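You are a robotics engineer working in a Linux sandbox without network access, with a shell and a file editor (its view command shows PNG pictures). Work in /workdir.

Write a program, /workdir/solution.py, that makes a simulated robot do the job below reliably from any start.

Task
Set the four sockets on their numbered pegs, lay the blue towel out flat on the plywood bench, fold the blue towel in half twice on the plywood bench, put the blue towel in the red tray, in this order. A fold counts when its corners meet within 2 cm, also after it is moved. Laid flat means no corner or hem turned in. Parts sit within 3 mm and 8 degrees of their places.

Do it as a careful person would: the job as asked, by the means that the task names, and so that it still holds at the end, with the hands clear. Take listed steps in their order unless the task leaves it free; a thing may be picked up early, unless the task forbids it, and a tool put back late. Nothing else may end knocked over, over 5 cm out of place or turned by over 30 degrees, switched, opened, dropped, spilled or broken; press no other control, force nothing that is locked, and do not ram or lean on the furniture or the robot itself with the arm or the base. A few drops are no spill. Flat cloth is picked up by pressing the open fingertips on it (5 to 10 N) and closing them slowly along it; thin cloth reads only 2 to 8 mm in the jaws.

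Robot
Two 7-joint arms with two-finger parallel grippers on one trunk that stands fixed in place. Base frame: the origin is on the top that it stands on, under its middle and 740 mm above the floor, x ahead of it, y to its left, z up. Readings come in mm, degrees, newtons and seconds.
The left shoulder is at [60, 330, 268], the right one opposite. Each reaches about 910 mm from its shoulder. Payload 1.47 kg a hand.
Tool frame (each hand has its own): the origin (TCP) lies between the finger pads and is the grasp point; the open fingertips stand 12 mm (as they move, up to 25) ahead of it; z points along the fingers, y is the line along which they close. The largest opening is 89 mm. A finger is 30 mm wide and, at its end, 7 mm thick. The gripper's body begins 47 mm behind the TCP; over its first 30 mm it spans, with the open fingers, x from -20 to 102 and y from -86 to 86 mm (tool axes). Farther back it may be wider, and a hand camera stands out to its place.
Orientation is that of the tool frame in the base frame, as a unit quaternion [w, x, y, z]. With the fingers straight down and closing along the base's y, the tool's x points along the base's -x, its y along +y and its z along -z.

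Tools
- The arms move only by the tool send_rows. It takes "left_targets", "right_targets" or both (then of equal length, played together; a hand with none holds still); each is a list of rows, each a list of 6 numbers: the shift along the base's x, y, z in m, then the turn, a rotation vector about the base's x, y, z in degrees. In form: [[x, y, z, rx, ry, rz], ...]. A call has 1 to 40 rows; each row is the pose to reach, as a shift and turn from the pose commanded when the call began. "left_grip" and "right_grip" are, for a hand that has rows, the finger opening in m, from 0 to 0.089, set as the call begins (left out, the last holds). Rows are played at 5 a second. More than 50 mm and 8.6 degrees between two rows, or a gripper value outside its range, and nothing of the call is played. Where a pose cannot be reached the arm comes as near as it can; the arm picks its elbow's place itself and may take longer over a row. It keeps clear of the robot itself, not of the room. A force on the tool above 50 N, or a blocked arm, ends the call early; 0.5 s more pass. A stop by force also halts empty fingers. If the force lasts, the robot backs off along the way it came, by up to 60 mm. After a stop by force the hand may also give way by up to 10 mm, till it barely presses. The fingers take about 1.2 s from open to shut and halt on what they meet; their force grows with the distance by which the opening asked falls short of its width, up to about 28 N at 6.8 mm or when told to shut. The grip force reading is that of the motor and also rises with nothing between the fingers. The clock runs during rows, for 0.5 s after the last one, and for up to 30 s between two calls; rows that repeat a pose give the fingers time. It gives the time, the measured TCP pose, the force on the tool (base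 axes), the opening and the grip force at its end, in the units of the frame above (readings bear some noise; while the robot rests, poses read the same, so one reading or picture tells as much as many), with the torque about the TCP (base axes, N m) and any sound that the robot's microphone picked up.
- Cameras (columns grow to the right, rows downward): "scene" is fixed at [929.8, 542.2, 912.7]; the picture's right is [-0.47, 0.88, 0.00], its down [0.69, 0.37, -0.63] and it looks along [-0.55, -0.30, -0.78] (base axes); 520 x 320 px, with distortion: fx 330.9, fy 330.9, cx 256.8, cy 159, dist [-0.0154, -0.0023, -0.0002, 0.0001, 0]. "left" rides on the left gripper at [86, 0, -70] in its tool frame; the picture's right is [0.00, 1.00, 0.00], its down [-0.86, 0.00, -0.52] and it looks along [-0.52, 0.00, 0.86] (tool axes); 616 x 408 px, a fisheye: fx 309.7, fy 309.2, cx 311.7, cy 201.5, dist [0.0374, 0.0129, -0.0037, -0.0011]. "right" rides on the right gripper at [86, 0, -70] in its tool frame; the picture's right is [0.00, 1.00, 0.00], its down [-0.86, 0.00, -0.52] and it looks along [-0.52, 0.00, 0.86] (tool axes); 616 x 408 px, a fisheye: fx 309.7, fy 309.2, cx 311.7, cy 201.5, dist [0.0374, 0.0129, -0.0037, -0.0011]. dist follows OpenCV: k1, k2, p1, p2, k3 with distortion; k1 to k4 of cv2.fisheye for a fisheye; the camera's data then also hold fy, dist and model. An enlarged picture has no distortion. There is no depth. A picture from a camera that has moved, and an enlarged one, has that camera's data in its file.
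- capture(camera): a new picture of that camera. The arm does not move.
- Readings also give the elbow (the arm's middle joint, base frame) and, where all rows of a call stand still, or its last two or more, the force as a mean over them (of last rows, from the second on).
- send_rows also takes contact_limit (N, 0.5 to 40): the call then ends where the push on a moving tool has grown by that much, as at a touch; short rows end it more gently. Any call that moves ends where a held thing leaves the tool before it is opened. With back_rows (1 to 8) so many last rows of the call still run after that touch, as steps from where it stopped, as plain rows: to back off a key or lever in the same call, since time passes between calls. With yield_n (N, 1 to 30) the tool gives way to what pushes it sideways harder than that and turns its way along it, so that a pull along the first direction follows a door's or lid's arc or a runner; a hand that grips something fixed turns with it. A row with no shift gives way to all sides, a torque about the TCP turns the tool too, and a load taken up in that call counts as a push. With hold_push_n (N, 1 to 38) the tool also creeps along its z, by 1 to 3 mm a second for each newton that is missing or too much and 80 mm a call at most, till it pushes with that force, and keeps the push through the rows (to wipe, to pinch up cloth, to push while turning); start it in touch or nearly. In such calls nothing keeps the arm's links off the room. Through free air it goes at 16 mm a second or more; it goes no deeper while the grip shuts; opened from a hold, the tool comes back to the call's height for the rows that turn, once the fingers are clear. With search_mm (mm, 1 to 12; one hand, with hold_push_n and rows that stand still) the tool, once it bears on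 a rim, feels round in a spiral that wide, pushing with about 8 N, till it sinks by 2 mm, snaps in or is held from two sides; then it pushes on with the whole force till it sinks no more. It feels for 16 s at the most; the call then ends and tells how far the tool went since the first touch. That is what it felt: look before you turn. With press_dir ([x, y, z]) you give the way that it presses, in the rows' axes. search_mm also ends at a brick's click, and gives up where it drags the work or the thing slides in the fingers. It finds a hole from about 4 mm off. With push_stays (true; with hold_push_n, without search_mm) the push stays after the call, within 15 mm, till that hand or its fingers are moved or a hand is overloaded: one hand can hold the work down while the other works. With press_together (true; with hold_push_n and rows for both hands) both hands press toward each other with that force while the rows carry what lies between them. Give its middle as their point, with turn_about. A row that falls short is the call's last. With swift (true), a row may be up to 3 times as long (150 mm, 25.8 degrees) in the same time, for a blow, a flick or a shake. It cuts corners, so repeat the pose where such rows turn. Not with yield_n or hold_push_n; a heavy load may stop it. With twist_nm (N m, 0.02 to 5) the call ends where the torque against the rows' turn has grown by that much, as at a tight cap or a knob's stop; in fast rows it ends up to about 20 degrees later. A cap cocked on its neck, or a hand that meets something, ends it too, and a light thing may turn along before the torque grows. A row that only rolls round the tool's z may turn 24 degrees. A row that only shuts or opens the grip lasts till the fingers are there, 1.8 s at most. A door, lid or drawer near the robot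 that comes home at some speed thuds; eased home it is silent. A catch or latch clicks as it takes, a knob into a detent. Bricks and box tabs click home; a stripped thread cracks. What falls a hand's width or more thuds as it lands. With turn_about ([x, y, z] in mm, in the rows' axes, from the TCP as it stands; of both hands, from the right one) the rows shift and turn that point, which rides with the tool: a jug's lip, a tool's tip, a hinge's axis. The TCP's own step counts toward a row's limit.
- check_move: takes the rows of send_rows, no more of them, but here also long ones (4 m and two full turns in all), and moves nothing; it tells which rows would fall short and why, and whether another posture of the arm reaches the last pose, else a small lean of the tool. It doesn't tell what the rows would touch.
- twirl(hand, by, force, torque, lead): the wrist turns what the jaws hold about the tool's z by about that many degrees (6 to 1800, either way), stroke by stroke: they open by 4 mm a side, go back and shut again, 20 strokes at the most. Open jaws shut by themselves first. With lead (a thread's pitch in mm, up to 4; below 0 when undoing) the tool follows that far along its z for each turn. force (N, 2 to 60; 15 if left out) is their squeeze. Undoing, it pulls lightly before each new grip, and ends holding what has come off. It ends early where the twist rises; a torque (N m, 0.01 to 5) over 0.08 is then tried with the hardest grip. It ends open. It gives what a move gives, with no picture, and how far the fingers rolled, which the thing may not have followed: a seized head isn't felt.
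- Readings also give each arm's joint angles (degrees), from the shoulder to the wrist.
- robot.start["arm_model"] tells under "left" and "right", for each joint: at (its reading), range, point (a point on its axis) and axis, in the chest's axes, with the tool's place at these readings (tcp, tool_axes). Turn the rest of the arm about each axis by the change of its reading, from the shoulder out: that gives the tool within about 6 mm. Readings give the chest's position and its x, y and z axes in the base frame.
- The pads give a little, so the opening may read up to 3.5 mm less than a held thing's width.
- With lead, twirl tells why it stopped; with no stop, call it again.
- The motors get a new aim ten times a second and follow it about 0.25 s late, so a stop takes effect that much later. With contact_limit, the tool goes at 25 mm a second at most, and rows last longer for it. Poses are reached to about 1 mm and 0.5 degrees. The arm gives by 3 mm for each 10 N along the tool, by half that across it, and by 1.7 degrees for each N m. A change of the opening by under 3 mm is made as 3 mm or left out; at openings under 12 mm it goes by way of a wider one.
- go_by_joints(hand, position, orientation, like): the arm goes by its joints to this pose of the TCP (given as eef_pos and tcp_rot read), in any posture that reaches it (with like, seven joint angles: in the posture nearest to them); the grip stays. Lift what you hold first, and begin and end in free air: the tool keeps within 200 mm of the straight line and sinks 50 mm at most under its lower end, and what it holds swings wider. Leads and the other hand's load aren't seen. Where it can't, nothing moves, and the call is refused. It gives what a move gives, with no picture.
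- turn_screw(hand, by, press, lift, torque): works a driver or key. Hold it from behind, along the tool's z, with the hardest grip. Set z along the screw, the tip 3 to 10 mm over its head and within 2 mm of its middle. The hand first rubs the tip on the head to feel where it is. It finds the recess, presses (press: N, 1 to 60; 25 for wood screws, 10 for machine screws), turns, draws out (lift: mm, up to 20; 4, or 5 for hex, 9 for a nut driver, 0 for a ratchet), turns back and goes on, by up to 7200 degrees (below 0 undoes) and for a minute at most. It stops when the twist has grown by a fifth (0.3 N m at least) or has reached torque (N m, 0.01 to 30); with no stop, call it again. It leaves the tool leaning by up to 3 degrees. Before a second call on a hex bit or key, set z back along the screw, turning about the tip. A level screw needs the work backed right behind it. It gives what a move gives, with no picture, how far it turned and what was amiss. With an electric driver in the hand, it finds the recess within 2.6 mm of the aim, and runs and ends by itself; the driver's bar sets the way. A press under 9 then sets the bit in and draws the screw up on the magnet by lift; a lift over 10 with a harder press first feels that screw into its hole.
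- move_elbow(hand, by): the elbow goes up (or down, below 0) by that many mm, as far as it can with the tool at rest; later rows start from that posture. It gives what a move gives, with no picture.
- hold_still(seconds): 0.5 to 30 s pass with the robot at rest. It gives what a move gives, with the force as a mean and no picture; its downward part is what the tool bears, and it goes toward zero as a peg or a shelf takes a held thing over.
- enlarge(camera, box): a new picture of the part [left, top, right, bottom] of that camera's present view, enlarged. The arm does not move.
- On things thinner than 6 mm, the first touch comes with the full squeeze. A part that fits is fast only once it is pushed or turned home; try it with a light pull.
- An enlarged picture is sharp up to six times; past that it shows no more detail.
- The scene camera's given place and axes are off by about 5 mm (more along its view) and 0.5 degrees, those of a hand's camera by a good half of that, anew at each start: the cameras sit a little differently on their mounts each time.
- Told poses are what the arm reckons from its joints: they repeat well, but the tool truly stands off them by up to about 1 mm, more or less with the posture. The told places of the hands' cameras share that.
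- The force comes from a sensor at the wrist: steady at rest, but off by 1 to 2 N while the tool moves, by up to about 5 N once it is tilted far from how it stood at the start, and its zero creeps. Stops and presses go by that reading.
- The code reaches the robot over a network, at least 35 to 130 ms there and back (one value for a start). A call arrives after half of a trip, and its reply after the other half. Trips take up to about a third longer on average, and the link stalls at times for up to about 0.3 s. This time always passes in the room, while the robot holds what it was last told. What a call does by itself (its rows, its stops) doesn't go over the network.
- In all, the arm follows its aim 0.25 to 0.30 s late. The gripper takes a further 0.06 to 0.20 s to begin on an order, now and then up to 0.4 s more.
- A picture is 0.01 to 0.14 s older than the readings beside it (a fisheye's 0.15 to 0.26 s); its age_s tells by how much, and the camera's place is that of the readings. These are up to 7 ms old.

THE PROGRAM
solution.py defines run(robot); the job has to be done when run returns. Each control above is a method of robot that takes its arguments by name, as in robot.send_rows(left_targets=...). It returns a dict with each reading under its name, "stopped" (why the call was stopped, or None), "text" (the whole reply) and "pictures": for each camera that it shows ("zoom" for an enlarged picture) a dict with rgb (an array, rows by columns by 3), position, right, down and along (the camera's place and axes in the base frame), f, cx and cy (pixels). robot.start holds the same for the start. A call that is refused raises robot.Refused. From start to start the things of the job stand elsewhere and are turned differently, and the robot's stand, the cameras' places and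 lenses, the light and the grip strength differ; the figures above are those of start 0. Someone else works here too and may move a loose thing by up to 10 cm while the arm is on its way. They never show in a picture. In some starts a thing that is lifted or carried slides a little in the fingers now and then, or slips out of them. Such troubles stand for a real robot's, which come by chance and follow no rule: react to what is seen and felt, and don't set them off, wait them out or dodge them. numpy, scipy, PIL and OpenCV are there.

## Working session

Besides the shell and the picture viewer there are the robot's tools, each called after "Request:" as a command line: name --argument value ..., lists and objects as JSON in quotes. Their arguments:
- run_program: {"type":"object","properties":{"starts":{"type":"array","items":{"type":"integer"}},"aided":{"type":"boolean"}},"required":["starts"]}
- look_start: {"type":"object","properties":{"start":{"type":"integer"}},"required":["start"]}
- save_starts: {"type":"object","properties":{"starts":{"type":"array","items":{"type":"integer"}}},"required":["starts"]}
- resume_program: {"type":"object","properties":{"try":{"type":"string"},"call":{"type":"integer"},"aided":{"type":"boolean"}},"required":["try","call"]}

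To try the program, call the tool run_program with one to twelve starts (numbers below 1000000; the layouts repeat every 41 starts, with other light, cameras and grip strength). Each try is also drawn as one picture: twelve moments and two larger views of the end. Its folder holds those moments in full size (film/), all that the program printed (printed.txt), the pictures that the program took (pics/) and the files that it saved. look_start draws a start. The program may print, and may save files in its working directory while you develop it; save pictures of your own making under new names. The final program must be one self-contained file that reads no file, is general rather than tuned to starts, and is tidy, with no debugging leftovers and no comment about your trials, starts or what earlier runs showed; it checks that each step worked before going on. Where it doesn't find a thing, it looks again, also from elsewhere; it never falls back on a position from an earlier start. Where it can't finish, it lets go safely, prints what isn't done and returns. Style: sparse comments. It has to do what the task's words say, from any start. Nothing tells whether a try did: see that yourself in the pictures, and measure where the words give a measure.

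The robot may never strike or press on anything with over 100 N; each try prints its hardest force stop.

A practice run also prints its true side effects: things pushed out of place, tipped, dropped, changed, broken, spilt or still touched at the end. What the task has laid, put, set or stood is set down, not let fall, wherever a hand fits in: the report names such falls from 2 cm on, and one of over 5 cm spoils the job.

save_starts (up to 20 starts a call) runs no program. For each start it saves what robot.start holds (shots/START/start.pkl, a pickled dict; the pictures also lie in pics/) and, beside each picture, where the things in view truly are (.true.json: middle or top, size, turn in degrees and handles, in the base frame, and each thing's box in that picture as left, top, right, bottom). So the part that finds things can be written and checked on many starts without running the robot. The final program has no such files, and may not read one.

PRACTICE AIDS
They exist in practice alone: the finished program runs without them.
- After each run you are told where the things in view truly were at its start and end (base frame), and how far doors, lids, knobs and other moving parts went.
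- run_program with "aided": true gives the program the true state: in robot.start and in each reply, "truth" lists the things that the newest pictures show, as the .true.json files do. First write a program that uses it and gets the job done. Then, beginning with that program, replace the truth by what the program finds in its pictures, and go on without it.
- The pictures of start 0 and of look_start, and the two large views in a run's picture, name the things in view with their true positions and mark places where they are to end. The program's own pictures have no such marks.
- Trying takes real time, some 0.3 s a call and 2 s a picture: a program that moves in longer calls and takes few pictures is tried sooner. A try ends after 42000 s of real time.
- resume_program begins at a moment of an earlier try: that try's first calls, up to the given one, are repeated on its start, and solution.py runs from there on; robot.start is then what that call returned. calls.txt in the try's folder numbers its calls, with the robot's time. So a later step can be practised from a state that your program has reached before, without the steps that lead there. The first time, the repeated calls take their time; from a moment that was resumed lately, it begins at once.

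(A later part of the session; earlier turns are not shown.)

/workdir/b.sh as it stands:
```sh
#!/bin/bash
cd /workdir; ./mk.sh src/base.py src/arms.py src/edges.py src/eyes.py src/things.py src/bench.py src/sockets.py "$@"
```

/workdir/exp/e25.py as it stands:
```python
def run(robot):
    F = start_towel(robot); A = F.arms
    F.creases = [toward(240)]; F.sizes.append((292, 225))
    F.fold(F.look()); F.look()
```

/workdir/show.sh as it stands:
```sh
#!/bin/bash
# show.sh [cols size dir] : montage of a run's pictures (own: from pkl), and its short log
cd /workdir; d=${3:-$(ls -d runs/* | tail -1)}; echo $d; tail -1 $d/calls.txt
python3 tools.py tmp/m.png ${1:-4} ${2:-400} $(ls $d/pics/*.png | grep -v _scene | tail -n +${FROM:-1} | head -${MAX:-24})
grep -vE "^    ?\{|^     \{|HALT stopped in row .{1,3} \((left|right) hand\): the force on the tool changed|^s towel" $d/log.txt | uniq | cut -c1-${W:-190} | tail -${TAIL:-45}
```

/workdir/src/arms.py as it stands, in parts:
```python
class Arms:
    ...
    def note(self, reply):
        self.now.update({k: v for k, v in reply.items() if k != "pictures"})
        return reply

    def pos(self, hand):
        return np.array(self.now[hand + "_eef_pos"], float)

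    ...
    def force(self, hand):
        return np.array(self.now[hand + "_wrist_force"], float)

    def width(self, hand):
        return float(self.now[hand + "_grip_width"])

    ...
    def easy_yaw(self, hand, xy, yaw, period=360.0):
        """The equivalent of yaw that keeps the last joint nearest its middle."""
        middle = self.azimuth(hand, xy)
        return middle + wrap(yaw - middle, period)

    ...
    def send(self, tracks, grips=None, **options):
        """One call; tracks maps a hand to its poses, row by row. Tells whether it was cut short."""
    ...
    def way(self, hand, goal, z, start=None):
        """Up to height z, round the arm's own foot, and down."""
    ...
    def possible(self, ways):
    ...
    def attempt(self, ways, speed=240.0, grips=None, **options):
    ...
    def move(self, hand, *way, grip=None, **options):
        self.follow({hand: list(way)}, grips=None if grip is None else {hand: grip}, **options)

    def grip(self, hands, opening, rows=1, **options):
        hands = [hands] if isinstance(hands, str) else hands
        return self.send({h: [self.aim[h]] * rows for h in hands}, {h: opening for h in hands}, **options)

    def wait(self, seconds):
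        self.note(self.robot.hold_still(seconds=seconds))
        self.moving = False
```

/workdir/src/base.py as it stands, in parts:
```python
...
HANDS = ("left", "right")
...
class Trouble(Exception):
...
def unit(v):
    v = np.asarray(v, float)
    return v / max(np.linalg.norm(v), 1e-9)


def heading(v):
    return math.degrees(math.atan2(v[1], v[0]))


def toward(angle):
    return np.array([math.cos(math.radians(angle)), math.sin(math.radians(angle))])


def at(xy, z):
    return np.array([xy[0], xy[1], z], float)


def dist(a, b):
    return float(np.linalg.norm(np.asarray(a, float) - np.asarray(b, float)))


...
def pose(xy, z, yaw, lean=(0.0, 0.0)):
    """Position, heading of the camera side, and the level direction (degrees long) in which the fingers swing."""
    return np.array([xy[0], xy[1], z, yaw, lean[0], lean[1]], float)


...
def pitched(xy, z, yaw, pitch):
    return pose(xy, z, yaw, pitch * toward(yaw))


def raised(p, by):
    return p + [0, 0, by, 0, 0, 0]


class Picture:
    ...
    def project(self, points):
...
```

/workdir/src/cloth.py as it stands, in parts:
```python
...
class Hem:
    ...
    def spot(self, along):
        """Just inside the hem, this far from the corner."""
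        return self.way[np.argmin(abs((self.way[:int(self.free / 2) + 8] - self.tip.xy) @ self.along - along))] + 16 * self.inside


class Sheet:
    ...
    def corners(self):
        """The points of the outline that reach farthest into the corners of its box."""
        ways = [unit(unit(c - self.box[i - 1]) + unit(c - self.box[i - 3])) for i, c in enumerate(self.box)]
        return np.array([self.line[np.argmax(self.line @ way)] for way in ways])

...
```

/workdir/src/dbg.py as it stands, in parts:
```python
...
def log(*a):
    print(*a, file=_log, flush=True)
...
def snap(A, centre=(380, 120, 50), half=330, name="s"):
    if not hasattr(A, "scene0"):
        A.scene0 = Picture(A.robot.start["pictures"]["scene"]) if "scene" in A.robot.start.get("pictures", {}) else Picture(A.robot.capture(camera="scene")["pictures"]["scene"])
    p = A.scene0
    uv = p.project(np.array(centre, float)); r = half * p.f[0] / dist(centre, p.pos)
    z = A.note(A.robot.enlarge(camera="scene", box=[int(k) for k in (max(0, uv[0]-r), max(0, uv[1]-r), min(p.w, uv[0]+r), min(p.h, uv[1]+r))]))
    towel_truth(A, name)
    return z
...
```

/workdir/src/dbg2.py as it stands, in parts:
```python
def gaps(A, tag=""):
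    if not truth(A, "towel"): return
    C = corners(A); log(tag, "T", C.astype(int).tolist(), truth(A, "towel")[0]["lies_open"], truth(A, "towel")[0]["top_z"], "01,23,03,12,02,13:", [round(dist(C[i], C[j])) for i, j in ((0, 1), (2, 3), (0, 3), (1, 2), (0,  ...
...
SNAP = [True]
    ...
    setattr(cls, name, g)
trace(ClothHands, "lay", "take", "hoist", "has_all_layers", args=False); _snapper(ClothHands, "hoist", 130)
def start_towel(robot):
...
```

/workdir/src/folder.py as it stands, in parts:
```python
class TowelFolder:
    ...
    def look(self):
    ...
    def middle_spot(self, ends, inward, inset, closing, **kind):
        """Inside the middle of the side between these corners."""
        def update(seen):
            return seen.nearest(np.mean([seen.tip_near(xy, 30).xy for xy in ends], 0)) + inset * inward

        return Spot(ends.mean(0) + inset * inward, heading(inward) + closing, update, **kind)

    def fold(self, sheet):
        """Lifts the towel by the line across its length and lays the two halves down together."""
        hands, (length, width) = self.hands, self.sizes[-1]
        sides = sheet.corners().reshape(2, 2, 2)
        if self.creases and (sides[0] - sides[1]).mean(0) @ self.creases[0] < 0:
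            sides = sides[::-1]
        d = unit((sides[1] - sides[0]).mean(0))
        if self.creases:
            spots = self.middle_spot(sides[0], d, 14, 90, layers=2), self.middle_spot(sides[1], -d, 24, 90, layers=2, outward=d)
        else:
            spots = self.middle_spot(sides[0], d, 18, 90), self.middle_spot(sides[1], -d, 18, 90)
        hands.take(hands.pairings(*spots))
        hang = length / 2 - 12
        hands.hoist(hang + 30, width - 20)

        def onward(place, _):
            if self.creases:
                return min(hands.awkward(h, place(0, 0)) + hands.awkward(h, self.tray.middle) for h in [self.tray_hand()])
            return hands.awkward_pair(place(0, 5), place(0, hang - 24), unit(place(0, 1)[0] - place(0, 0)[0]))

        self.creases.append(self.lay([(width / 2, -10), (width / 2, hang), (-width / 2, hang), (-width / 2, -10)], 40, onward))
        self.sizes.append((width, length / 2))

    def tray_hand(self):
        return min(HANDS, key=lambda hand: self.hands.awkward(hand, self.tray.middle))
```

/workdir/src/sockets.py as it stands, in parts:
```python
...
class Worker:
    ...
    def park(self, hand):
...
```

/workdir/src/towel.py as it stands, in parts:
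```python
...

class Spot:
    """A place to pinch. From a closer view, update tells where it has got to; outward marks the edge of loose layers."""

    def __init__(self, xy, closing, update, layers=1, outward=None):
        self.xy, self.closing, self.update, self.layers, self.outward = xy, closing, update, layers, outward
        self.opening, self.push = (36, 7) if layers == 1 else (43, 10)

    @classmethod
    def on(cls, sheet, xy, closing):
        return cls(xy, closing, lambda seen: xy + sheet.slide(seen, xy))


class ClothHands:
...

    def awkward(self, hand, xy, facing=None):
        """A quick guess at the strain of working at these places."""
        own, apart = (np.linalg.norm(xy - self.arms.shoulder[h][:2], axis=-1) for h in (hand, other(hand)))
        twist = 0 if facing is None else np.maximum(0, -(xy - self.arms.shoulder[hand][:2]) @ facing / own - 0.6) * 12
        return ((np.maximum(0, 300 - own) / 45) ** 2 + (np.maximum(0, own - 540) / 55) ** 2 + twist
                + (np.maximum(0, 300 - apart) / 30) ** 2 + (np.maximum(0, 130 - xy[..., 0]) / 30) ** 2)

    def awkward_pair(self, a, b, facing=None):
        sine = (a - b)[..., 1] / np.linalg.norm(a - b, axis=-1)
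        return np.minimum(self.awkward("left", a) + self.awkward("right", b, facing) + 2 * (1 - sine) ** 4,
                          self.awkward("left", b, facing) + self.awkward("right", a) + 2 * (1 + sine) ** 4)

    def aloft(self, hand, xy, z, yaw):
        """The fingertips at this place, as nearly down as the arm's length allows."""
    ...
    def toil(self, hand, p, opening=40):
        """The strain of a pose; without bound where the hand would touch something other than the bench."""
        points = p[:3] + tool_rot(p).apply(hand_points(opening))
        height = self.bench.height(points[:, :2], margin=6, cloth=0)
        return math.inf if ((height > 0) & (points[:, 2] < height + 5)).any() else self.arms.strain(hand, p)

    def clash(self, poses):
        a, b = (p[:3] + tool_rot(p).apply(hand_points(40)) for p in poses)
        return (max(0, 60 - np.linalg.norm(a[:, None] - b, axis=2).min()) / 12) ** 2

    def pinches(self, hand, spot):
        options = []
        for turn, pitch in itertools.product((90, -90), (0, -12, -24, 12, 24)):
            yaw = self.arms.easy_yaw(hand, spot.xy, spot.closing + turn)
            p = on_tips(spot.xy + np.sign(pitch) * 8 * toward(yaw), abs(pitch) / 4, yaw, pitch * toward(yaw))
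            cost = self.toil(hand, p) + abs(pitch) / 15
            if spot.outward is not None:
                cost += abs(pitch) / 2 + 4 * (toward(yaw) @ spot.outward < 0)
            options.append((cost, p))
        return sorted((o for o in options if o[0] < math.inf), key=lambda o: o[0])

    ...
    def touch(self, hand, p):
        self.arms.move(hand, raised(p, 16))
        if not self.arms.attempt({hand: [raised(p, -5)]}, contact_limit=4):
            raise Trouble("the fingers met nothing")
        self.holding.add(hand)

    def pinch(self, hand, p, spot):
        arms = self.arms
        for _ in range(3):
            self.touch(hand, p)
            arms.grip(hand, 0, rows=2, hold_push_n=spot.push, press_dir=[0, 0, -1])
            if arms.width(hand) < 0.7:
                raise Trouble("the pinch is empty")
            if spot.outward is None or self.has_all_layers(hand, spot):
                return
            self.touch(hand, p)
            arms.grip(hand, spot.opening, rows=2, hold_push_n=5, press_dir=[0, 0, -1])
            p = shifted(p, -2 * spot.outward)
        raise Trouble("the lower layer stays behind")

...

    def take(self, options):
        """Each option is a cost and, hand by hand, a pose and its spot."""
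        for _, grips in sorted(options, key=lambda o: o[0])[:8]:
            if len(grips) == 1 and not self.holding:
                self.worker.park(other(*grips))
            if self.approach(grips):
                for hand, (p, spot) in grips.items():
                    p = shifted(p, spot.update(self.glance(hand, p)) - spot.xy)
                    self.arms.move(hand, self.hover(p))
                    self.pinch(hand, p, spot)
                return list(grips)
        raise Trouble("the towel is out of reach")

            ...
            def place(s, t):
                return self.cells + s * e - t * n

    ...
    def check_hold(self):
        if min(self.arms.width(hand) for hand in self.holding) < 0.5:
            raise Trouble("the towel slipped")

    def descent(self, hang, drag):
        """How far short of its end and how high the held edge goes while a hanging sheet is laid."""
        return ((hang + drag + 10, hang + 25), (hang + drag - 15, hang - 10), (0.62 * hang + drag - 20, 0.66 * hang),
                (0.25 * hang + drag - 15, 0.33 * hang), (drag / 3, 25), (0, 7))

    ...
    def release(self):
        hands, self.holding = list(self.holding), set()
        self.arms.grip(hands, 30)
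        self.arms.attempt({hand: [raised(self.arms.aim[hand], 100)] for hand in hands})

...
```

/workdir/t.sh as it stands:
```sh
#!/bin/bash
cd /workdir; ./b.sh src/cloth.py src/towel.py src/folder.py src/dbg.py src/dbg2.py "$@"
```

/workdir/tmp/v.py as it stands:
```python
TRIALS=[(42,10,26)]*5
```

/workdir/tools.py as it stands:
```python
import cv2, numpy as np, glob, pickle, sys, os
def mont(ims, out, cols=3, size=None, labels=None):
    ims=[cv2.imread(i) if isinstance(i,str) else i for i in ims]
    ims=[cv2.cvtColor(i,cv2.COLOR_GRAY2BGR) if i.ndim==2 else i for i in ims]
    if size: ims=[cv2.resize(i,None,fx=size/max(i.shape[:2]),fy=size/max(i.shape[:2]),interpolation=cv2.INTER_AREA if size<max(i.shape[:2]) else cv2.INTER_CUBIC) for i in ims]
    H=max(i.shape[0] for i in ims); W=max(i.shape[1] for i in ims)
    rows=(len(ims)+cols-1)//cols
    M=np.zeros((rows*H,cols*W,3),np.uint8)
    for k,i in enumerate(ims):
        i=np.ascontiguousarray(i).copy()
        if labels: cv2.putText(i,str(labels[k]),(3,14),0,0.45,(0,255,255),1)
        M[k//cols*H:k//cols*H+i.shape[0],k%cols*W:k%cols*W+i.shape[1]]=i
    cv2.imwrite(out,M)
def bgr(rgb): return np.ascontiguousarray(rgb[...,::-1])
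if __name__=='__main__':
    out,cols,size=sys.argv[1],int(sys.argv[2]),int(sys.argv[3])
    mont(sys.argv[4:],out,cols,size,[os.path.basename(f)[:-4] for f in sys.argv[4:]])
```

```bash
cd /workdir; d=$(ls -d runs/* | tail -1); tail -3 $d/printed.txt; FROM=8 W=230 TAIL=60 ./show.sh 3 520; grep hold_push $d/log.txt | cut -c1-170
```

```text
  File "solution.py", line 1544, in pinch
    raise Trouble("the lower layer stays behind")
<run_path>.Trouble: the lower layer stays behind
runs/042_start17
268 391.4 s send_rows
TRAY Tray([304. 484.] 12 True) [([301.0, 484.0, 4.0], 102.0)]
[338.2 #8] LOOK Sheet(area 49.9 box 299x227 hid 0 ([ 371. -188.] a87 f2) ([476.   7.] a90 f3) ([220. 143.] a96 f9) ([112. -39.] a86 f4)) misfit [91, 6, 52]
 T [[218, 145, 4], [227, 148, 1], [479, 9, 1], [475, 6, 1]] 0.51 14.0 01,23,03,12,02,13: [10, 5, 292, 288, 294, 286]
[363.4 #11 cpu0.0] has_all_layers  -> False
[374.9 #12 cpu0.0] has_all_layers  -> False
[387.1 #13 cpu0.0] has_all_layers  -> False
    {'right': 0} {'hold_push_n': 10, 'press_dir': [0, 0, -1]} r t 352.9 [249.3 -99.5  29. ] [61.  6. 10.] F [1.1 0.5 5. ] w 3.9 26.8 q [ 56  -8  -2 173  14   3 -21] ez 56
    {'left': 0} {'hold_push_n': 10, 'press_dir': [0, 0, -1]} l t 361.0 [337.7  57.7  29.6] [ 60.  -6. -11.] F [0.1 0.  8.9] w 6.4 21.7 q [ 145  -27 -111  146  -29   26  1
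    {'left': 43} {'hold_push_n': 5, 'press_dir': [0, 0, -1]} l t 367.7 [336.4  59.1  33.6] [ 61.  -6. -10.] F [ 0.5  0.2 -0.1] w 42.8 0.1 q [ 144  -25 -110  147  -26   26
    {'left': 0} {'hold_push_n': 10, 'press_dir': [0, 0, -1]} l t 372.4 [338.4  55.   29.5] [ 60.  -5. -10.] F [ 0.7  0.3 10.3] w 5.9 18.6 q [ 147  -25 -113  147  -27   25
    {'left': 43} {'hold_push_n': 5, 'press_dir': [0, 0, -1]} l t 379.2 [333.8  58.   29.7] [ 60.  -6. -10.] F [0.1 0.7 1.9] w 42.8 0.4 q [ 146  -24 -112  147  -24   25  1
    {'left': 0} {'hold_push_n': 10, 'press_dir': [0, 0, -1]} l t 384.7 [337.3  51.9  30.7] [ 61.  -6. -11.] F [ 0.3 -1.2  9.9] w 4.5 26.5 q [ 148  -24 -113  147  -25   24
    {'left': 43} {'hold_push_n': 5, 'press_dir': [0, 0, -1]} l t 391.4 [333.6  56.9  32. ] [ 60.  -6. -10.] F [0.2 0.1 0.5] w 43.1 0.1 q [ 147  -23 -112  148  -22   25  1
```

View /workdir/tmp/m.png

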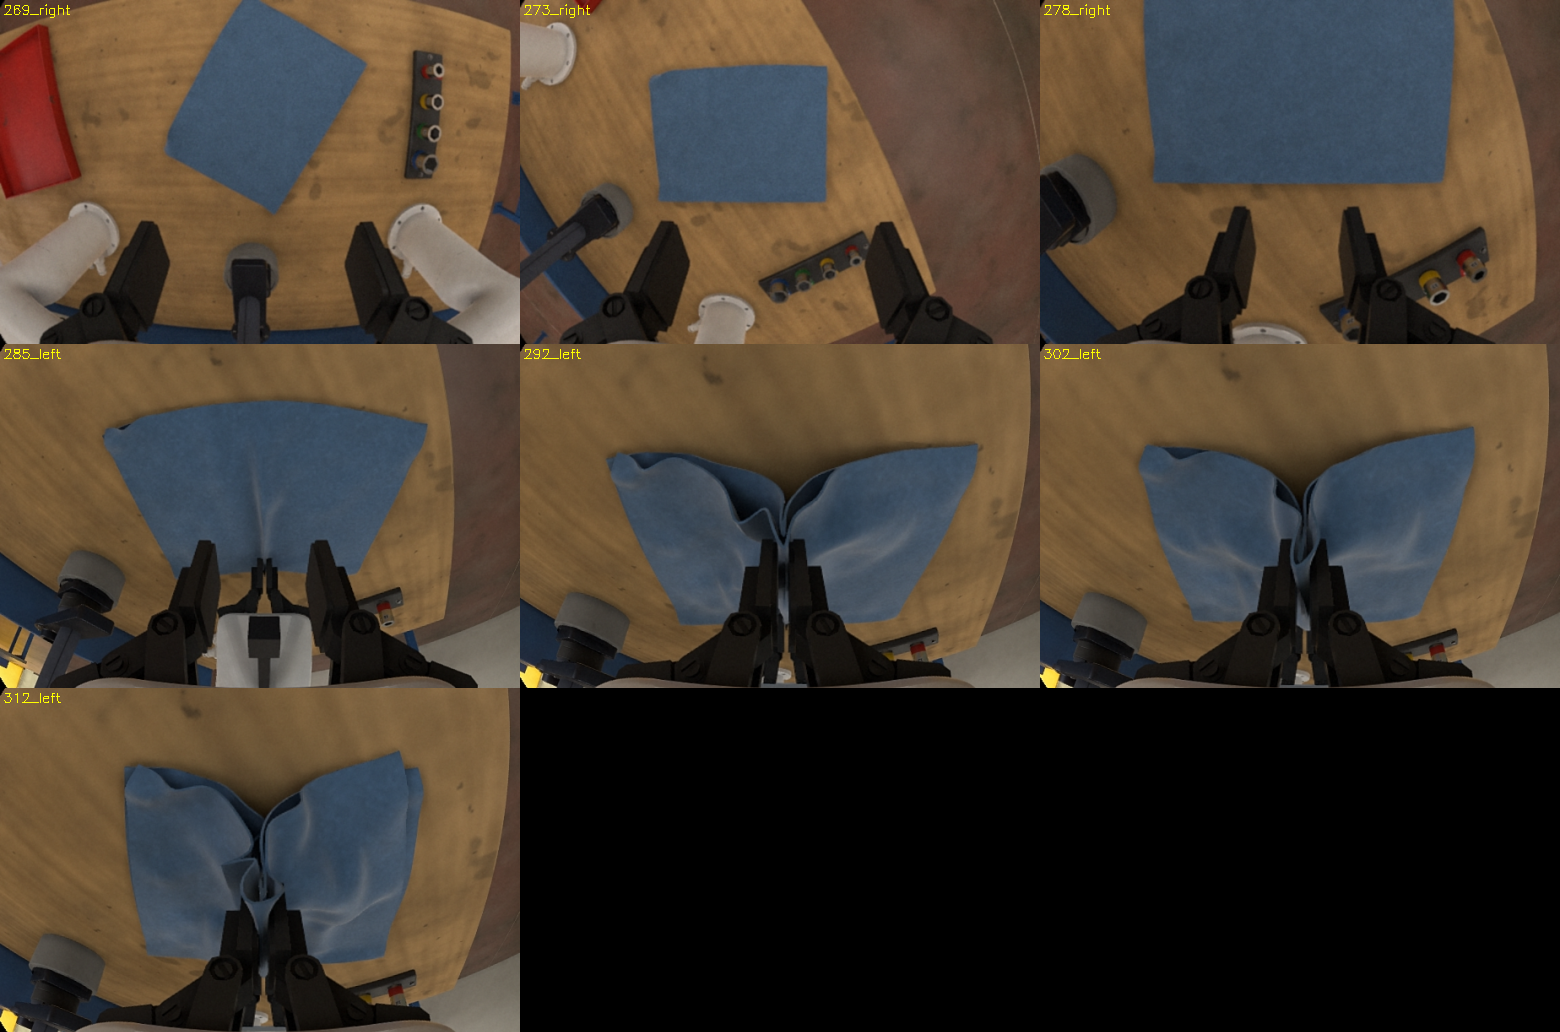

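```bash
cd /workdir; python3 - <<'E'
s=open('src/towel.py').read()
a=s.index('class Spot:'); b=s.index('    @classmethod')
s=s[:a]+'''class Spot:
    """A place to pinch. From a closer view, update tells where it has got to."""

    def __init__(self, xy, closing, update, layers=1, loose=False):
        self.xy, self.closing, self.update, self.loose = xy, closing, update, loose
        self.opening, self.push = (36, 7) if layers == 1 else (43, 10)

'''+s[b:]
s=s.replace("def awkward(self, hand, xy, facing=None):","def awkward(self, hand, xy):")
s=s.replace("        twist = 0 if facing is None else np.maximum(0, -(xy - self.arms.shoulder[hand][:2]) @ facing / own - 0.6) * 12\n","")
s=s.replace(" ** 2 + twist\n"," ** 2\n").replace("a, b, facing=None","a, b").replace(", b, facing)",", b)")
s=s.replace("max(0, 60 - np.linalg.norm(a[:, None] - b, axis=2).min()) / 12","max(0, 45 - np.linalg.norm(a[:, None] - b, axis=2).min()) / 10")
a=s.index("            cost = self.toil(hand, p) + abs(pitch) / 15"); b=s.index("        return sorted((o for o in options if o[0] < math.inf)")
s=s[:a]+"            options.append((self.toil(hand, p) + abs(pitch) / (2 if spot.loose else 15), p))\n"+s[b:]
a=s.index("    def pinch(self"); b=s.index("    def take(self")
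s=s[:a]+'''    def pinch(self, hand, p, spot):
        arms = self.arms
        self.touch(hand, p)
        arms.grip(hand, 0, rows=2, hold_push_n=spot.push, press_dir=[0, 0, -1])
        if spot.loose and arms.width(hand) < 3.2:
            arms.grip(hand, spot.opening)
            arms.grip(hand, 0, rows=2, hold_push_n=spot.push + 3, press_dir=[0, 0, -1])
        if arms.width(hand) < 0.7:
            raise Trouble("the pinch is empty")

'''+s[b:]
open('src/towel.py','w').write(s)
s=open('src/folder.py').read()
s=s.replace("outward=d","loose=True").replace(", unit(place(0, 1)[0] - place(0, 0)[0]))",")")
open('src/folder.py','w').write(s)
E
sed -i 's/, "has_all_layers"//' src/dbg2.py; ./t.sh exp/e25.py
```

```text
(no output)
```

Request:
resume_program --try "038_start17" --call 208 --aided true

```text
start 17: the program ran to its end; ended at 393 s after 51 calls; force stops 0; side effects: none; picture: runs/043_start17/film.png
truly, at the start (base frame, mm): thirteen millimetre socket middle [343.0, -196.0, 19.0], turned -128.0 degrees; seventeen millimetre socket middle [368.0, -134.0, 19.0], turned 174.0 degrees; nineteen millimetre socket middle [84.0, -220.0, 19.0], turned 65.0 degrees; twenty-four millimetre socket middle [267.0, -134.0, 19.0], turned -107.0 degrees; blue towel middle [312.0, 106.0, 16.0], its own corners [[297.0, 49.0, 1.0], [398.0, 173.0, 1.0], [345.0, 195.0, 23.0], [218.0, 18.0, 1.0]], 24% lying open; plywood bench top [150.0, 100.0, 0.0], turned 90.0 degrees; red tray top [301.0, 484.0, 4.0], turned 102.0 degrees
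truly, at the end (base frame, mm): thirteen millimetre socket middle [369.0, -302.0, 31.0], turned -180.0 degrees; seventeen millimetre socket middle [316.0, -302.0, 31.0], turned 179.0 degrees; nineteen millimetre socket middle [265.0, -302.0, 31.0], turned 0.0 degrees; twenty-four millimetre socket middle [213.0, -302.0, 31.0], turned -90.0 degrees; blue towel middle [323.0, 12.0, 4.0], its own corners [[423.0, 85.0, 1.0], [409.0, 97.0, 1.0], [433.0, 88.0, 3.0], [430.0, 88.0, 1.0]], 27% lying open; plywood bench top [150.0, 100.0, 0.0], turned 90.0 degrees; red tray top [301.0, 484.0, 4.0], turned 102.0 degrees
```

```bash
cd /workdir; d=$(ls -d runs/* | tail -1); tail -3 $d/printed.txt; FROM=12 W=230 TAIL=60 ./show.sh 3 520; grep hold_push $d/log.txt | cut -c1-170
```

```text
runs/043_start17
259 393.4 s capture
TRAY Tray([304. 484.] 12 True) [([301.0, 484.0, 4.0], 102.0)]
[338.1 #8] LOOK Sheet(area 49.9 box 297x227 hid 0 ([ 369. -186.] a87 f3) ([475.   8.] a90 f3) ([221. 145.] a97 f7) ([114. -40.] a87 f3)) misfit [91, 6, 50]
 T [[218, 145, 4], [227, 148, 1], [479, 9, 1], [475, 6, 1]] 0.51 14.0 01,23,03,12,02,13: [10, 5, 292, 288, 294, 286]
[368.6 #10 cpu0.3] take  -> (right, left)
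[372.2 #10 cpu0.0] hoist  -> 203.12
[383.9 #10 cpu0.2] lay  -> ([260.  20.], 70, [-0.9  0.3])
[393.2 #11] LOOK Sheet(area 25.8 box 228x155 hid 0 ([ 356. -118.] a87 f4) ([433.  87.] a91 f4) ([294. 143.] a86 f4) ([220. -69.] a92 f3)) misfit [136, 53, 5]
 T [[423, 85, 1], [409, 97, 1], [433, 88, 3], [430, 88, 1]] 0.27 20.0 01,23,03,12,02,13: [18, 4, 8, 26, 11, 23]
    {'right': 0} {'hold_push_n': 10, 'press_dir': [0, 0, -1]} r t 356.9 [ 244.  -105.    28.8] [ 61.  -5. -10.] F [ 0.4 -1.  10.2] w 3.9 7.0 q [ 45  -1   7 155  -3  37  -
    {'left': 0} {'hold_push_n': 10, 'press_dir': [0, 0, -1]} l t 368.6 [340.5  60.5  27.3] [60. -0. -0.] F [-0.7  0.3 10.6] w 3.9 7.4 q [ 162  -18 -122  144  -31   30  12
```

View /workdir/tmp/m.png

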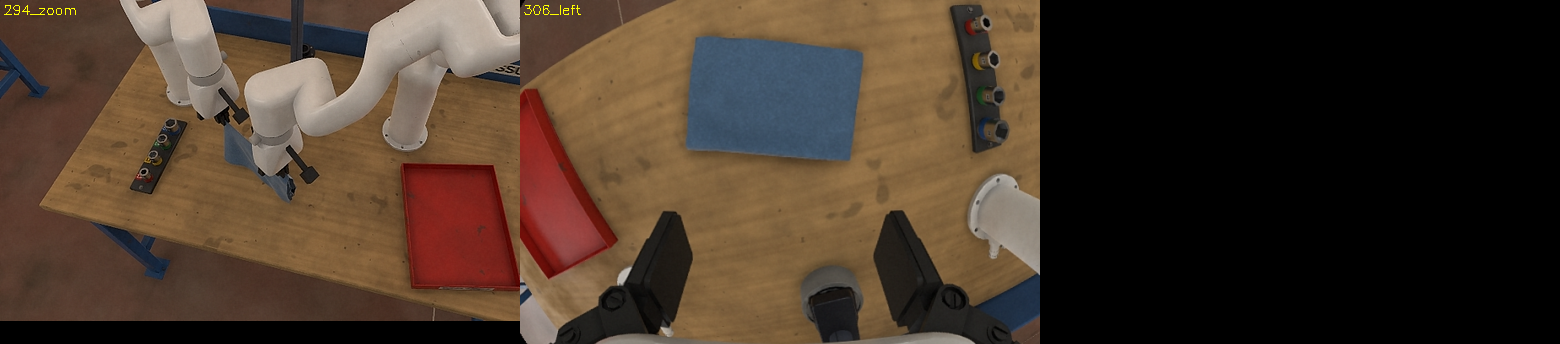

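```bash
cd /workdir; cat > exp/e26.py <<'E'
def run(robot):
    W = Worker(robot); A = W.arms
    for h in HANDS: W.park(h)
    snap(A, (300, 0, 0), 250); C = corners(A); mid = C.mean(0)
    def see(hand, c):
        inward = unit(mid - c)[:2]; yaw = A.easy_yaw(hand, c, heading(inward) + 90, 180)
        A.move(hand, *A.way(hand, pitched(c[:2] + 50 * toward(yaw), 90, yaw, -15), 130), grip=89); A.wait(0.5)
        P = Picture(A.note(robot.capture(camera=hand))["pictures"][hand]); u, v = P.project(at(c[:2] + 15 * inward, 0))
        A.note(robot.enlarge(camera=hand, box=[int(k) for k in (u - 70, v - 70, u + 70, v + 70)])); gaps(A, "SEE")
    for k in (1, 3):
        c = C[k]; hand = "left" if c[1] > 0 else "right"; inward = unit(mid - c)[:2]
        see(hand, c)
        p = pose(c[:2] + 14 * inward, 25, A.easy_yaw(hand, c, heading(inward) + 90, 180))
        A.move(hand, raised(p, 40), grip=8); A.attempt({hand: [raised(p, -5)]}, contact_limit=4)
        A.send({hand: [A.aim[hand]] * 15}, hold_push_n=12, press_dir=[0, 0, -1])
        A.move(hand, raised(p, 60))
        see(hand, c); W.park(hand)
E
./t.sh exp/e26.py
```

```text
(no output)
```

Request:
resume_program --try "026_start17" --call 160 --aided true

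```text
start 17: the program ran to its end; ended at 287 s after 32 calls; force stops 0; side effects: none; picture: runs/044_start17/film.png
truly, at the start (base frame, mm): thirteen millimetre socket middle [343.0, -196.0, 19.0], turned -128.0 degrees; seventeen millimetre socket middle [368.0, -134.0, 19.0], turned 174.0 degrees; nineteen millimetre socket middle [84.0, -220.0, 19.0], turned 65.0 degrees; twenty-four millimetre socket middle [267.0, -134.0, 19.0], turned -107.0 degrees; blue towel middle [312.0, 106.0, 16.0], its own corners [[297.0, 49.0, 1.0], [398.0, 173.0, 1.0], [345.0, 195.0, 23.0], [218.0, 18.0, 1.0]], 24% lying open; plywood bench top [150.0, 100.0, 0.0], turned 90.0 degrees; red tray top [301.0, 484.0, 4.0], turned 102.0 degrees
truly, at the end (base frame, mm): thirteen millimetre socket middle [369.0, -302.0, 31.0], turned -180.0 degrees; seventeen millimetre socket middle [316.0, -302.0, 31.0], turned 179.0 degrees; nineteen millimetre socket middle [265.0, -302.0, 31.0], turned 0.0 degrees; twenty-four millimetre socket middle [213.0, -302.0, 31.0], turned -90.0 degrees; blue towel middle [314.0, -17.0, 1.0], its own corners [[151.0, -224.0, 1.0], [189.0, 217.0, 1.0], [475.0, 198.0, 1.0], [439.0, -251.0, 10.0]], 99% lying open; plywood bench top [150.0, 100.0, 0.0], turned 90.0 degrees; red tray top [301.0, 484.0, 4.0], turned 102.0 degrees; red tray middle [301.0, 484.0, 15.0], turned 102.0 degrees
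```

```bash
cd /workdir; d=$(ls -d runs/* | tail -1); tail -3 $d/printed.txt; grep SEE $d/log.txt; python3 tools.py tmp/m.png 4 400 $(ls $d/pics/*zoom.png | tail -4)
```

```text
SEE T [[150, -224, 1], [193, 215, 1], [475, 198, 1], [438, -248, 13]] 0.98 16.0 01,23,03,12,02,13: [441, 448, 289, 283, 533, 524]
SEE T [[150, -224, 1], [189, 217, 1], [475, 198, 1], [438, -248, 13]] 0.98 13.0 01,23,03,12,02,13: [443, 448, 289, 287, 533, 528]
SEE T [[150, -224, 1], [189, 217, 1], [475, 198, 1], [438, -248, 13]] 0.98 13.0 01,23,03,12,02,13: [443, 448, 289, 287, 533, 528]
SEE T [[151, -224, 1], [189, 217, 1], [475, 198, 1], [439, -251, 10]] 0.99 10.0 01,23,03,12,02,13: [443, 451, 289, 287, 532, 531]
```

View /workdir/tmp/m.png

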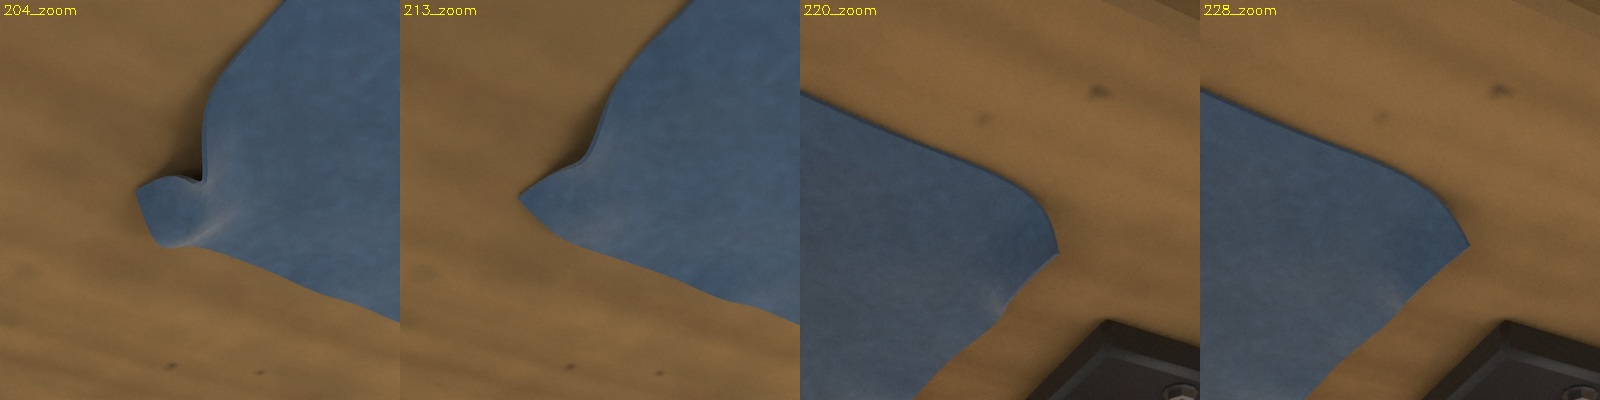

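```bash
cd /workdir; python3 - <<'E'
s=open('exp/e26.py').read()
a=s.index("        see(hand, c)\n        p =")
s=s[:a]+'''        for inset, secs in (((14, 0), (14, 20), (28, 0), (20, 0)) if k == 1 else ((12, 0), (12, 0), (12, 20), (24, 0))):
            p = pose(c[:2] + inset * inward, 25, A.easy_yaw(hand, c, heading(inward) + 90, 180))
            A.move(hand, *A.way(hand, raised(p, 30), 100), grip=0); A.attempt({hand: [raised(p, -5)]}, contact_limit=12)
            f = A.force(hand)
            if secs: A.wait(secs)
            A.move(hand, raised(p, 60)); log("SEE press", k, inset, secs, f)
            see(hand, c)
        W.park(hand)
'''
open('exp/e26.py','w').write(s)
E
./t.sh exp/e26.py
```

```text
(no output)
```

Request:
resume_program --try "026_start17" --call 160 --aided true

```text
start 17: the program ran to its end; ended at 363 s after 66 calls; force stops 0; side effects: none; picture: runs/045_start17/film.png
truly, at the start (base frame, mm): thirteen millimetre socket middle [343.0, -196.0, 19.0], turned -128.0 degrees; seventeen millimetre socket middle [368.0, -134.0, 19.0], turned 174.0 degrees; nineteen millimetre socket middle [84.0, -220.0, 19.0], turned 65.0 degrees; twenty-four millimetre socket middle [267.0, -134.0, 19.0], turned -107.0 degrees; blue towel middle [312.0, 106.0, 16.0], its own corners [[297.0, 49.0, 1.0], [398.0, 173.0, 1.0], [345.0, 195.0, 23.0], [218.0, 18.0, 1.0]], 24% lying open; plywood bench top [150.0, 100.0, 0.0], turned 90.0 degrees; red tray top [301.0, 484.0, 4.0], turned 102.0 degrees
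truly, at the end (base frame, mm): thirteen millimetre socket middle [369.0, -302.0, 31.0], turned -180.0 degrees; seventeen millimetre socket middle [316.0, -302.0, 31.0], turned 179.0 degrees; nineteen millimetre socket middle [265.0, -302.0, 31.0], turned 0.0 degrees; twenty-four millimetre socket middle [213.0, -302.0, 31.0], turned -90.0 degrees; blue towel middle [314.0, -17.0, 1.0], its own corners [[152.0, -225.0, 1.0], [185.0, 217.0, 1.0], [475.0, 198.0, 1.0], [441.0, -251.0, 10.0]], 99% lying open; plywood bench top [150.0, 100.0, 0.0], turned 90.0 degrees; red tray top [301.0, 484.0, 4.0], turned 102.0 degrees; red tray middle [301.0, 484.0, 15.0], turned 102.0 degrees
```

```bash
cd /workdir; d=$(ls -d runs/* | tail -1); tail -3 $d/printed.txt; grep SEE $d/log.txt; python3 tools.py tmp/m.png 4 300 $(ls $d/pics/*zoom.png | tail -8)
```

```text
SEE press 1 14 0 [0.5 0.3 1.7]
SEE T [[150, -224, 1], [187, 217, 1], [475, 198, 1], [438, -248, 13]] 0.98 13.0 01,23,03,12,02,13: [443, 448, 289, 289, 533, 529]
SEE press 1 14 20 [0.3 0.3 2.5]
SEE T [[150, -224, 1], [186, 217, 1], [475, 198, 1], [438, -248, 13]] 0.98 13.0 01,23,03,12,02,13: [442, 448, 289, 290, 533, 529]
SEE press 1 28 0 [0.8 0.3 2. ]
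SEE T [[150, -224, 1], [186, 218, 1], [475, 198, 1], [438, -248, 13]] 0.98 13.0 01,23,03,12,02,13: [443, 448, 289, 290, 533, 530]
SEE press 1 20 0 [-0.2  1.9  5.1]
SEE T [[150, -224, 1], [185, 217, 1], [475, 198, 1], [438, -248, 13]] 0.98 13.0 01,23,03,12,02,13: [442, 448, 289, 291, 533, 530]
SEE press 3 12 0 [0.2 0.  2. ]
SEE T [[151, -225, 1], [185, 217, 1], [475, 198, 1], [439, -250, 11]] 0.98 11.0 01,23,03,12,02,13: [443, 450, 289, 291, 533, 532]
SEE press 3 12 0 [-0.3 -0.1  2. ]
SEE T [[151, -225, 1], [185, 217, 1], [475, 198, 1], [440, -251, 10]] 0.99 10.0 01,23,03,12,02,13: [443, 450, 290, 291, 533, 533]
SEE press 3 12 20 [ 0.1 -0.2  1.8]
SEE T [[152, -225, 1], [185, 217, 1], [475, 198, 1], [441, -251, 10]] 0.99 10.0 01,23,03,12,02,13: [443, 450, 290, 291, 532, 534]
SEE press 3 24 0 [-0.1  0.   1.3]
SEE T [[152, -225, 1], [185, 217, 1], [475, 198, 1], [441, -251, 10]] 0.99 10.0 01,23,03,12,02,13: [443, 450, 290, 291, 532, 534]
```

View /workdir/tmp/m.png

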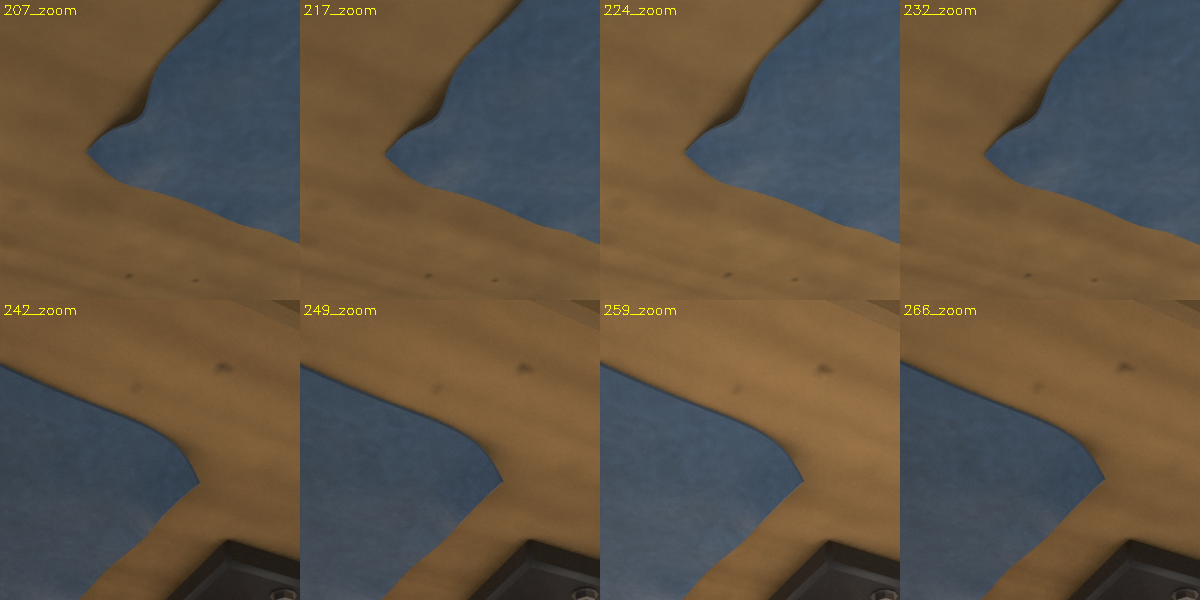

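```bash
cd /workdir; cat >> src/folder.py <<'E'

    def stow(self, sheet):
        """Hangs the packet by its last crease and draws it down into the tray."""
        arms, hands, hand = self.arms, self.hands, self.tray_hand()
        corners = sheet.corners()
        ends = corners[np.argsort(-corners @ self.creases[1])[:2]]
        if KIND == "b":
            inward = unit(corners.mean(0) - ends.mean(0))
            spot, hang = self.middle_spot(ends, inward, INSET, 0, layers=4), 135
        else:
            c = max(ends, key=lambda xy: xy @ self.creases[0])
            inward = unit(corners.mean(0) - c)
            spot, hang = Spot.on(sheet, c + INSET * inward, heading(inward)), 245
            spot.opening, spot.push = 43, 10

        def way(p, turn):
            n = toward(heading(-inward) + turn)
            end = self.tray.middle + (dist(spot.xy, corners.mean(0)) + 8) * n
            yaw = arms.easy_yaw(hand, end, p[3] + turn)
            return [hands.aloft(hand, end - back * n, z + 4, yaw) for back, z in hands.descent(hang, 30)]

        def ways(p):
            options = [way(p, self.tray.yaw + turn - heading(sheet.axis)) for turn in (0, 180)]
            return sorted(((max(hands.toil(hand, q) for q in w), w) for w in options), key=lambda o: o[0])

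        hands.take((cost + ways(p)[0][0], {hand: (p, spot)}) for cost, p in hands.pinches(hand, spot))
        p = arms.aim[hand]
        for _, down in ways(p):
            over = [raised(p, hang + 70), raised(down[0], 50)]
            if arms.possible({hand: over + down}):
                arms.move(hand, *over, speed=130)
                arms.wait(1)
                if SNAP[0]: snap(arms, arms.pos(hand) - [0, 0, 130], 220)
                hands.check_hold()
                arms.move(hand, *down, speed=100)
                hands.release()
                self.near = self.tray.middle
                return
        raise Trouble("the tray is out of reach")
E
cat > exp/e27.py <<'E'
def run(robot):
    W = Worker(robot); B = W.bench; F = TowelFolder(W); A = W.arms
    import os
    if os.path.exists("/workdir/tmp/F17.pkl"):
        pass
    F = start_towel(robot); A = F.arms
    F.creases = [toward(240), toward(160)]
    F.stow(F.look()); F.look()
E
cat > exp/e27.py <<'E'
def run(robot):
    F = start_towel(robot); A = F.arms
    F.creases = [toward(250), toward(160)]
    F.stow(F.look()); F.look()
E
echo 'KIND="b"; INSET=20' > tmp/v.py; ./t.sh tmp/v.py exp/e27.py
```

```text
(no output)
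```

Request:
resume_program --try "043_start17" --call 259 --aided true

```text
start 17: the program ran to its end; ended at 460 s after 41 calls; force stops 0; side effects: none; picture: runs/046_start17/film.png
truly, at the start (base frame, mm): thirteen millimetre socket middle [343.0, -196.0, 19.0], turned -128.0 degrees; seventeen millimetre socket middle [368.0, -134.0, 19.0], turned 174.0 degrees; nineteen millimetre socket middle [84.0, -220.0, 19.0], turned 65.0 degrees; twenty-four millimetre socket middle [267.0, -134.0, 19.0], turned -107.0 degrees; blue towel middle [312.0, 106.0, 16.0], its own corners [[297.0, 49.0, 1.0], [398.0, 173.0, 1.0], [345.0, 195.0, 23.0], [218.0, 18.0, 1.0]], 24% lying open; plywood bench top [150.0, 100.0, 0.0], turned 90.0 degrees; red tray top [301.0, 484.0, 4.0], turned 102.0 degrees
truly, at the end (base frame, mm): thirteen millimetre socket middle [369.0, -302.0, 31.0], turned -180.0 degrees; seventeen millimetre socket middle [316.0, -302.0, 31.0], turned 179.0 degrees; nineteen millimetre socket middle [265.0, -302.0, 31.0], turned 0.0 degrees; twenty-four millimetre socket middle [213.0, -302.0, 31.0], turned -90.0 degrees; blue towel middle [314.0, 471.0, 10.0], its own corners [[205.0, 512.0, 6.0], [249.0, 468.0, 5.0], [195.0, 519.0, 11.0], [203.0, 520.0, 6.0]], 25% lying open; plywood bench top [150.0, 100.0, 0.0], turned 90.0 degrees; red tray top [301.0, 484.0, 4.0], turned 102.0 degrees; red tray middle [301.0, 484.0, 15.0], turned 102.0 degrees
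```

```bash
cd /workdir; echo 'KIND="g"; INSET=30' > tmp/v.py; ./t.sh tmp/v.py exp/e27.py
```

```text
(no output)
```

Request:
resume_program --try "043_start17" --call 259 --aided true

```text
start 17: the program crashed; ended at 438 s after 27 calls; force stops 0; side effects: none; picture: runs/047_start17/film.png
truly, at the start (base frame, mm): thirteen millimetre socket middle [343.0, -196.0, 19.0], turned -128.0 degrees; seventeen millimetre socket middle [368.0, -134.0, 19.0], turned 174.0 degrees; nineteen millimetre socket middle [84.0, -220.0, 19.0], turned 65.0 degrees; twenty-four millimetre socket middle [267.0, -134.0, 19.0], turned -107.0 degrees; blue towel middle [312.0, 106.0, 16.0], its own corners [[297.0, 49.0, 1.0], [398.0, 173.0, 1.0], [345.0, 195.0, 23.0], [218.0, 18.0, 1.0]], 24% lying open; plywood bench top [150.0, 100.0, 0.0], turned 90.0 degrees; red tray top [301.0, 484.0, 4.0], turned 102.0 degrees
truly, at the end (base frame, mm): thirteen millimetre socket middle [369.0, -302.0, 31.0], turned -180.0 degrees; seventeen millimetre socket middle [316.0, -302.0, 31.0], turned 179.0 degrees; nineteen millimetre socket middle [265.0, -302.0, 31.0], turned 0.0 degrees; twenty-four millimetre socket middle [213.0, -302.0, 31.0], turned -90.0 degrees; blue towel middle [180.0, 200.0, 26.0], its own corners [[186.0, 113.0, 4.0], [148.0, 206.0, 1.0], [209.0, 158.0, 1.0], [214.0, 109.0, 1.0]], 18% lying open; plywood bench top [150.0, 100.0, 0.0], turned 90.0 degrees; red tray top [301.0, 484.0, 4.0], turned 102.0 degrees; red tray middle [301.0, 484.0, 15.0], turned 102.0 degrees
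Traceback (most recent call last):
  File "solution.py", line 2022, in run
    F.stow(F.look()); F.look()
    ~~~~~~^^^^^^^^^^
  File "solution.py", line 1872, in stow
    arms.move(hand, *over, speed=130)
    ~~~~~~~~~^^^^^^^^^^^^^^^^^^^^^^^^
  File "solution.py", line 367, in move
    self.follow({hand: list(way)}, grips=None if grip is None else {hand: grip}, **options)
    ~~~~~~~~~~~^^^^^^^^^^^^^^^^^^^^^^^^^^^^^^^^^^^^^^^^^^^^^^^^^^^^^^^^^^^^^^^^^^^^^^^^^^^^
  File "solution.py", line 364, in follow
    raise Trouble("a move was cut short: " + halt)
<run_path>.Trouble: a move was cut short: stopped in row 25 (left hand): the held thing left the tool; the commanded pose is now the measured one
```

```bash
cd /workdir; P=""; for d in $(ls -d runs/* | tail -2); do grep -E "LOOK|^ T|hold_push|^s towel|imposs" $d/log.txt | cut -c1-200; tail -1 $d/printed.txt; P="$P $(ls $d/pics/*.png | tail -n 3)"; done; python3 tools.py tmp/m.png 3 520 $P
```

```text
[416.1 #7] LOOK Sheet(area 25.8 box 229x156 hid 0 ([434.  87.] a91 f3) ([294. 144.] a86 f3) ([219. -69.] a92 f2) ([ 356. -118.] a87 f5)) misfit [136, 53, 5]
 T [[423, 85, 1], [409, 97, 1], [433, 88, 3], [430, 88, 1]] 0.27 20.0 01,23,03,12,02,13: [18, 4, 8, 26, 11, 23]
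    {'left': 0} {'hold_push_n': 10, 'press_dir': [0, 0, -1]} l t 432.2 [275.7  36.9  28. ] [-111.   -0.   -0.] F [ 0.1 -0.7 10.5] w 7.3 9.8 q [144 -76 -92 144 -83  77  -4] ez 337.9
s towel [[207, 567, 77], [213, 550, 84], [194, 588, 83], [204, 578, 77]] 0.08 233.0
[459.4 #10] LOOK Sheet(area 24.3 box 227x154 hid 0 ([438. 431.] a88 f4) ([392. 576.] a90 f9) ([197. 520.] a88 f6) ([227. 373.] a82 f6)) misfit [143, 59, 11]
 T [[205, 512, 6], [249, 468, 5], [195, 519, 11], [203, 520, 6]] 0.25 34.0 01,23,03,12,02,13: [62, 9, 8, 75, 13, 69]
[417.6 #7] LOOK Sheet(area 25.8 box 228x156 hid 0 ([ 356. -119.] a87 f3) ([433.  86.] a91 f4) ([295. 144.] a86 f5) ([219. -69.] a91 f2)) misfit [136, 53, 5]
 T [[423, 85, 1], [409, 97, 1], [433, 88, 3], [430, 88, 1]] 0.27 20.0 01,23,03,12,02,13: [18, 4, 8, 26, 11, 23]
    {'left': 0} {'hold_push_n': 10, 'press_dir': [0, 0, -1]} l t 432.1 [239.9 -54.5  30.3] [-53.   0.  -0.] F [ 0.4  2.7 10. ] w 2.0 8.1 q [ 168  -55 -102  133  -69   59   58] ez 427.1
<run_path>.Trouble: a move was cut short: stopped in row 25 (left hand): the held thing left the tool; the commanded pose is now the measured one
```

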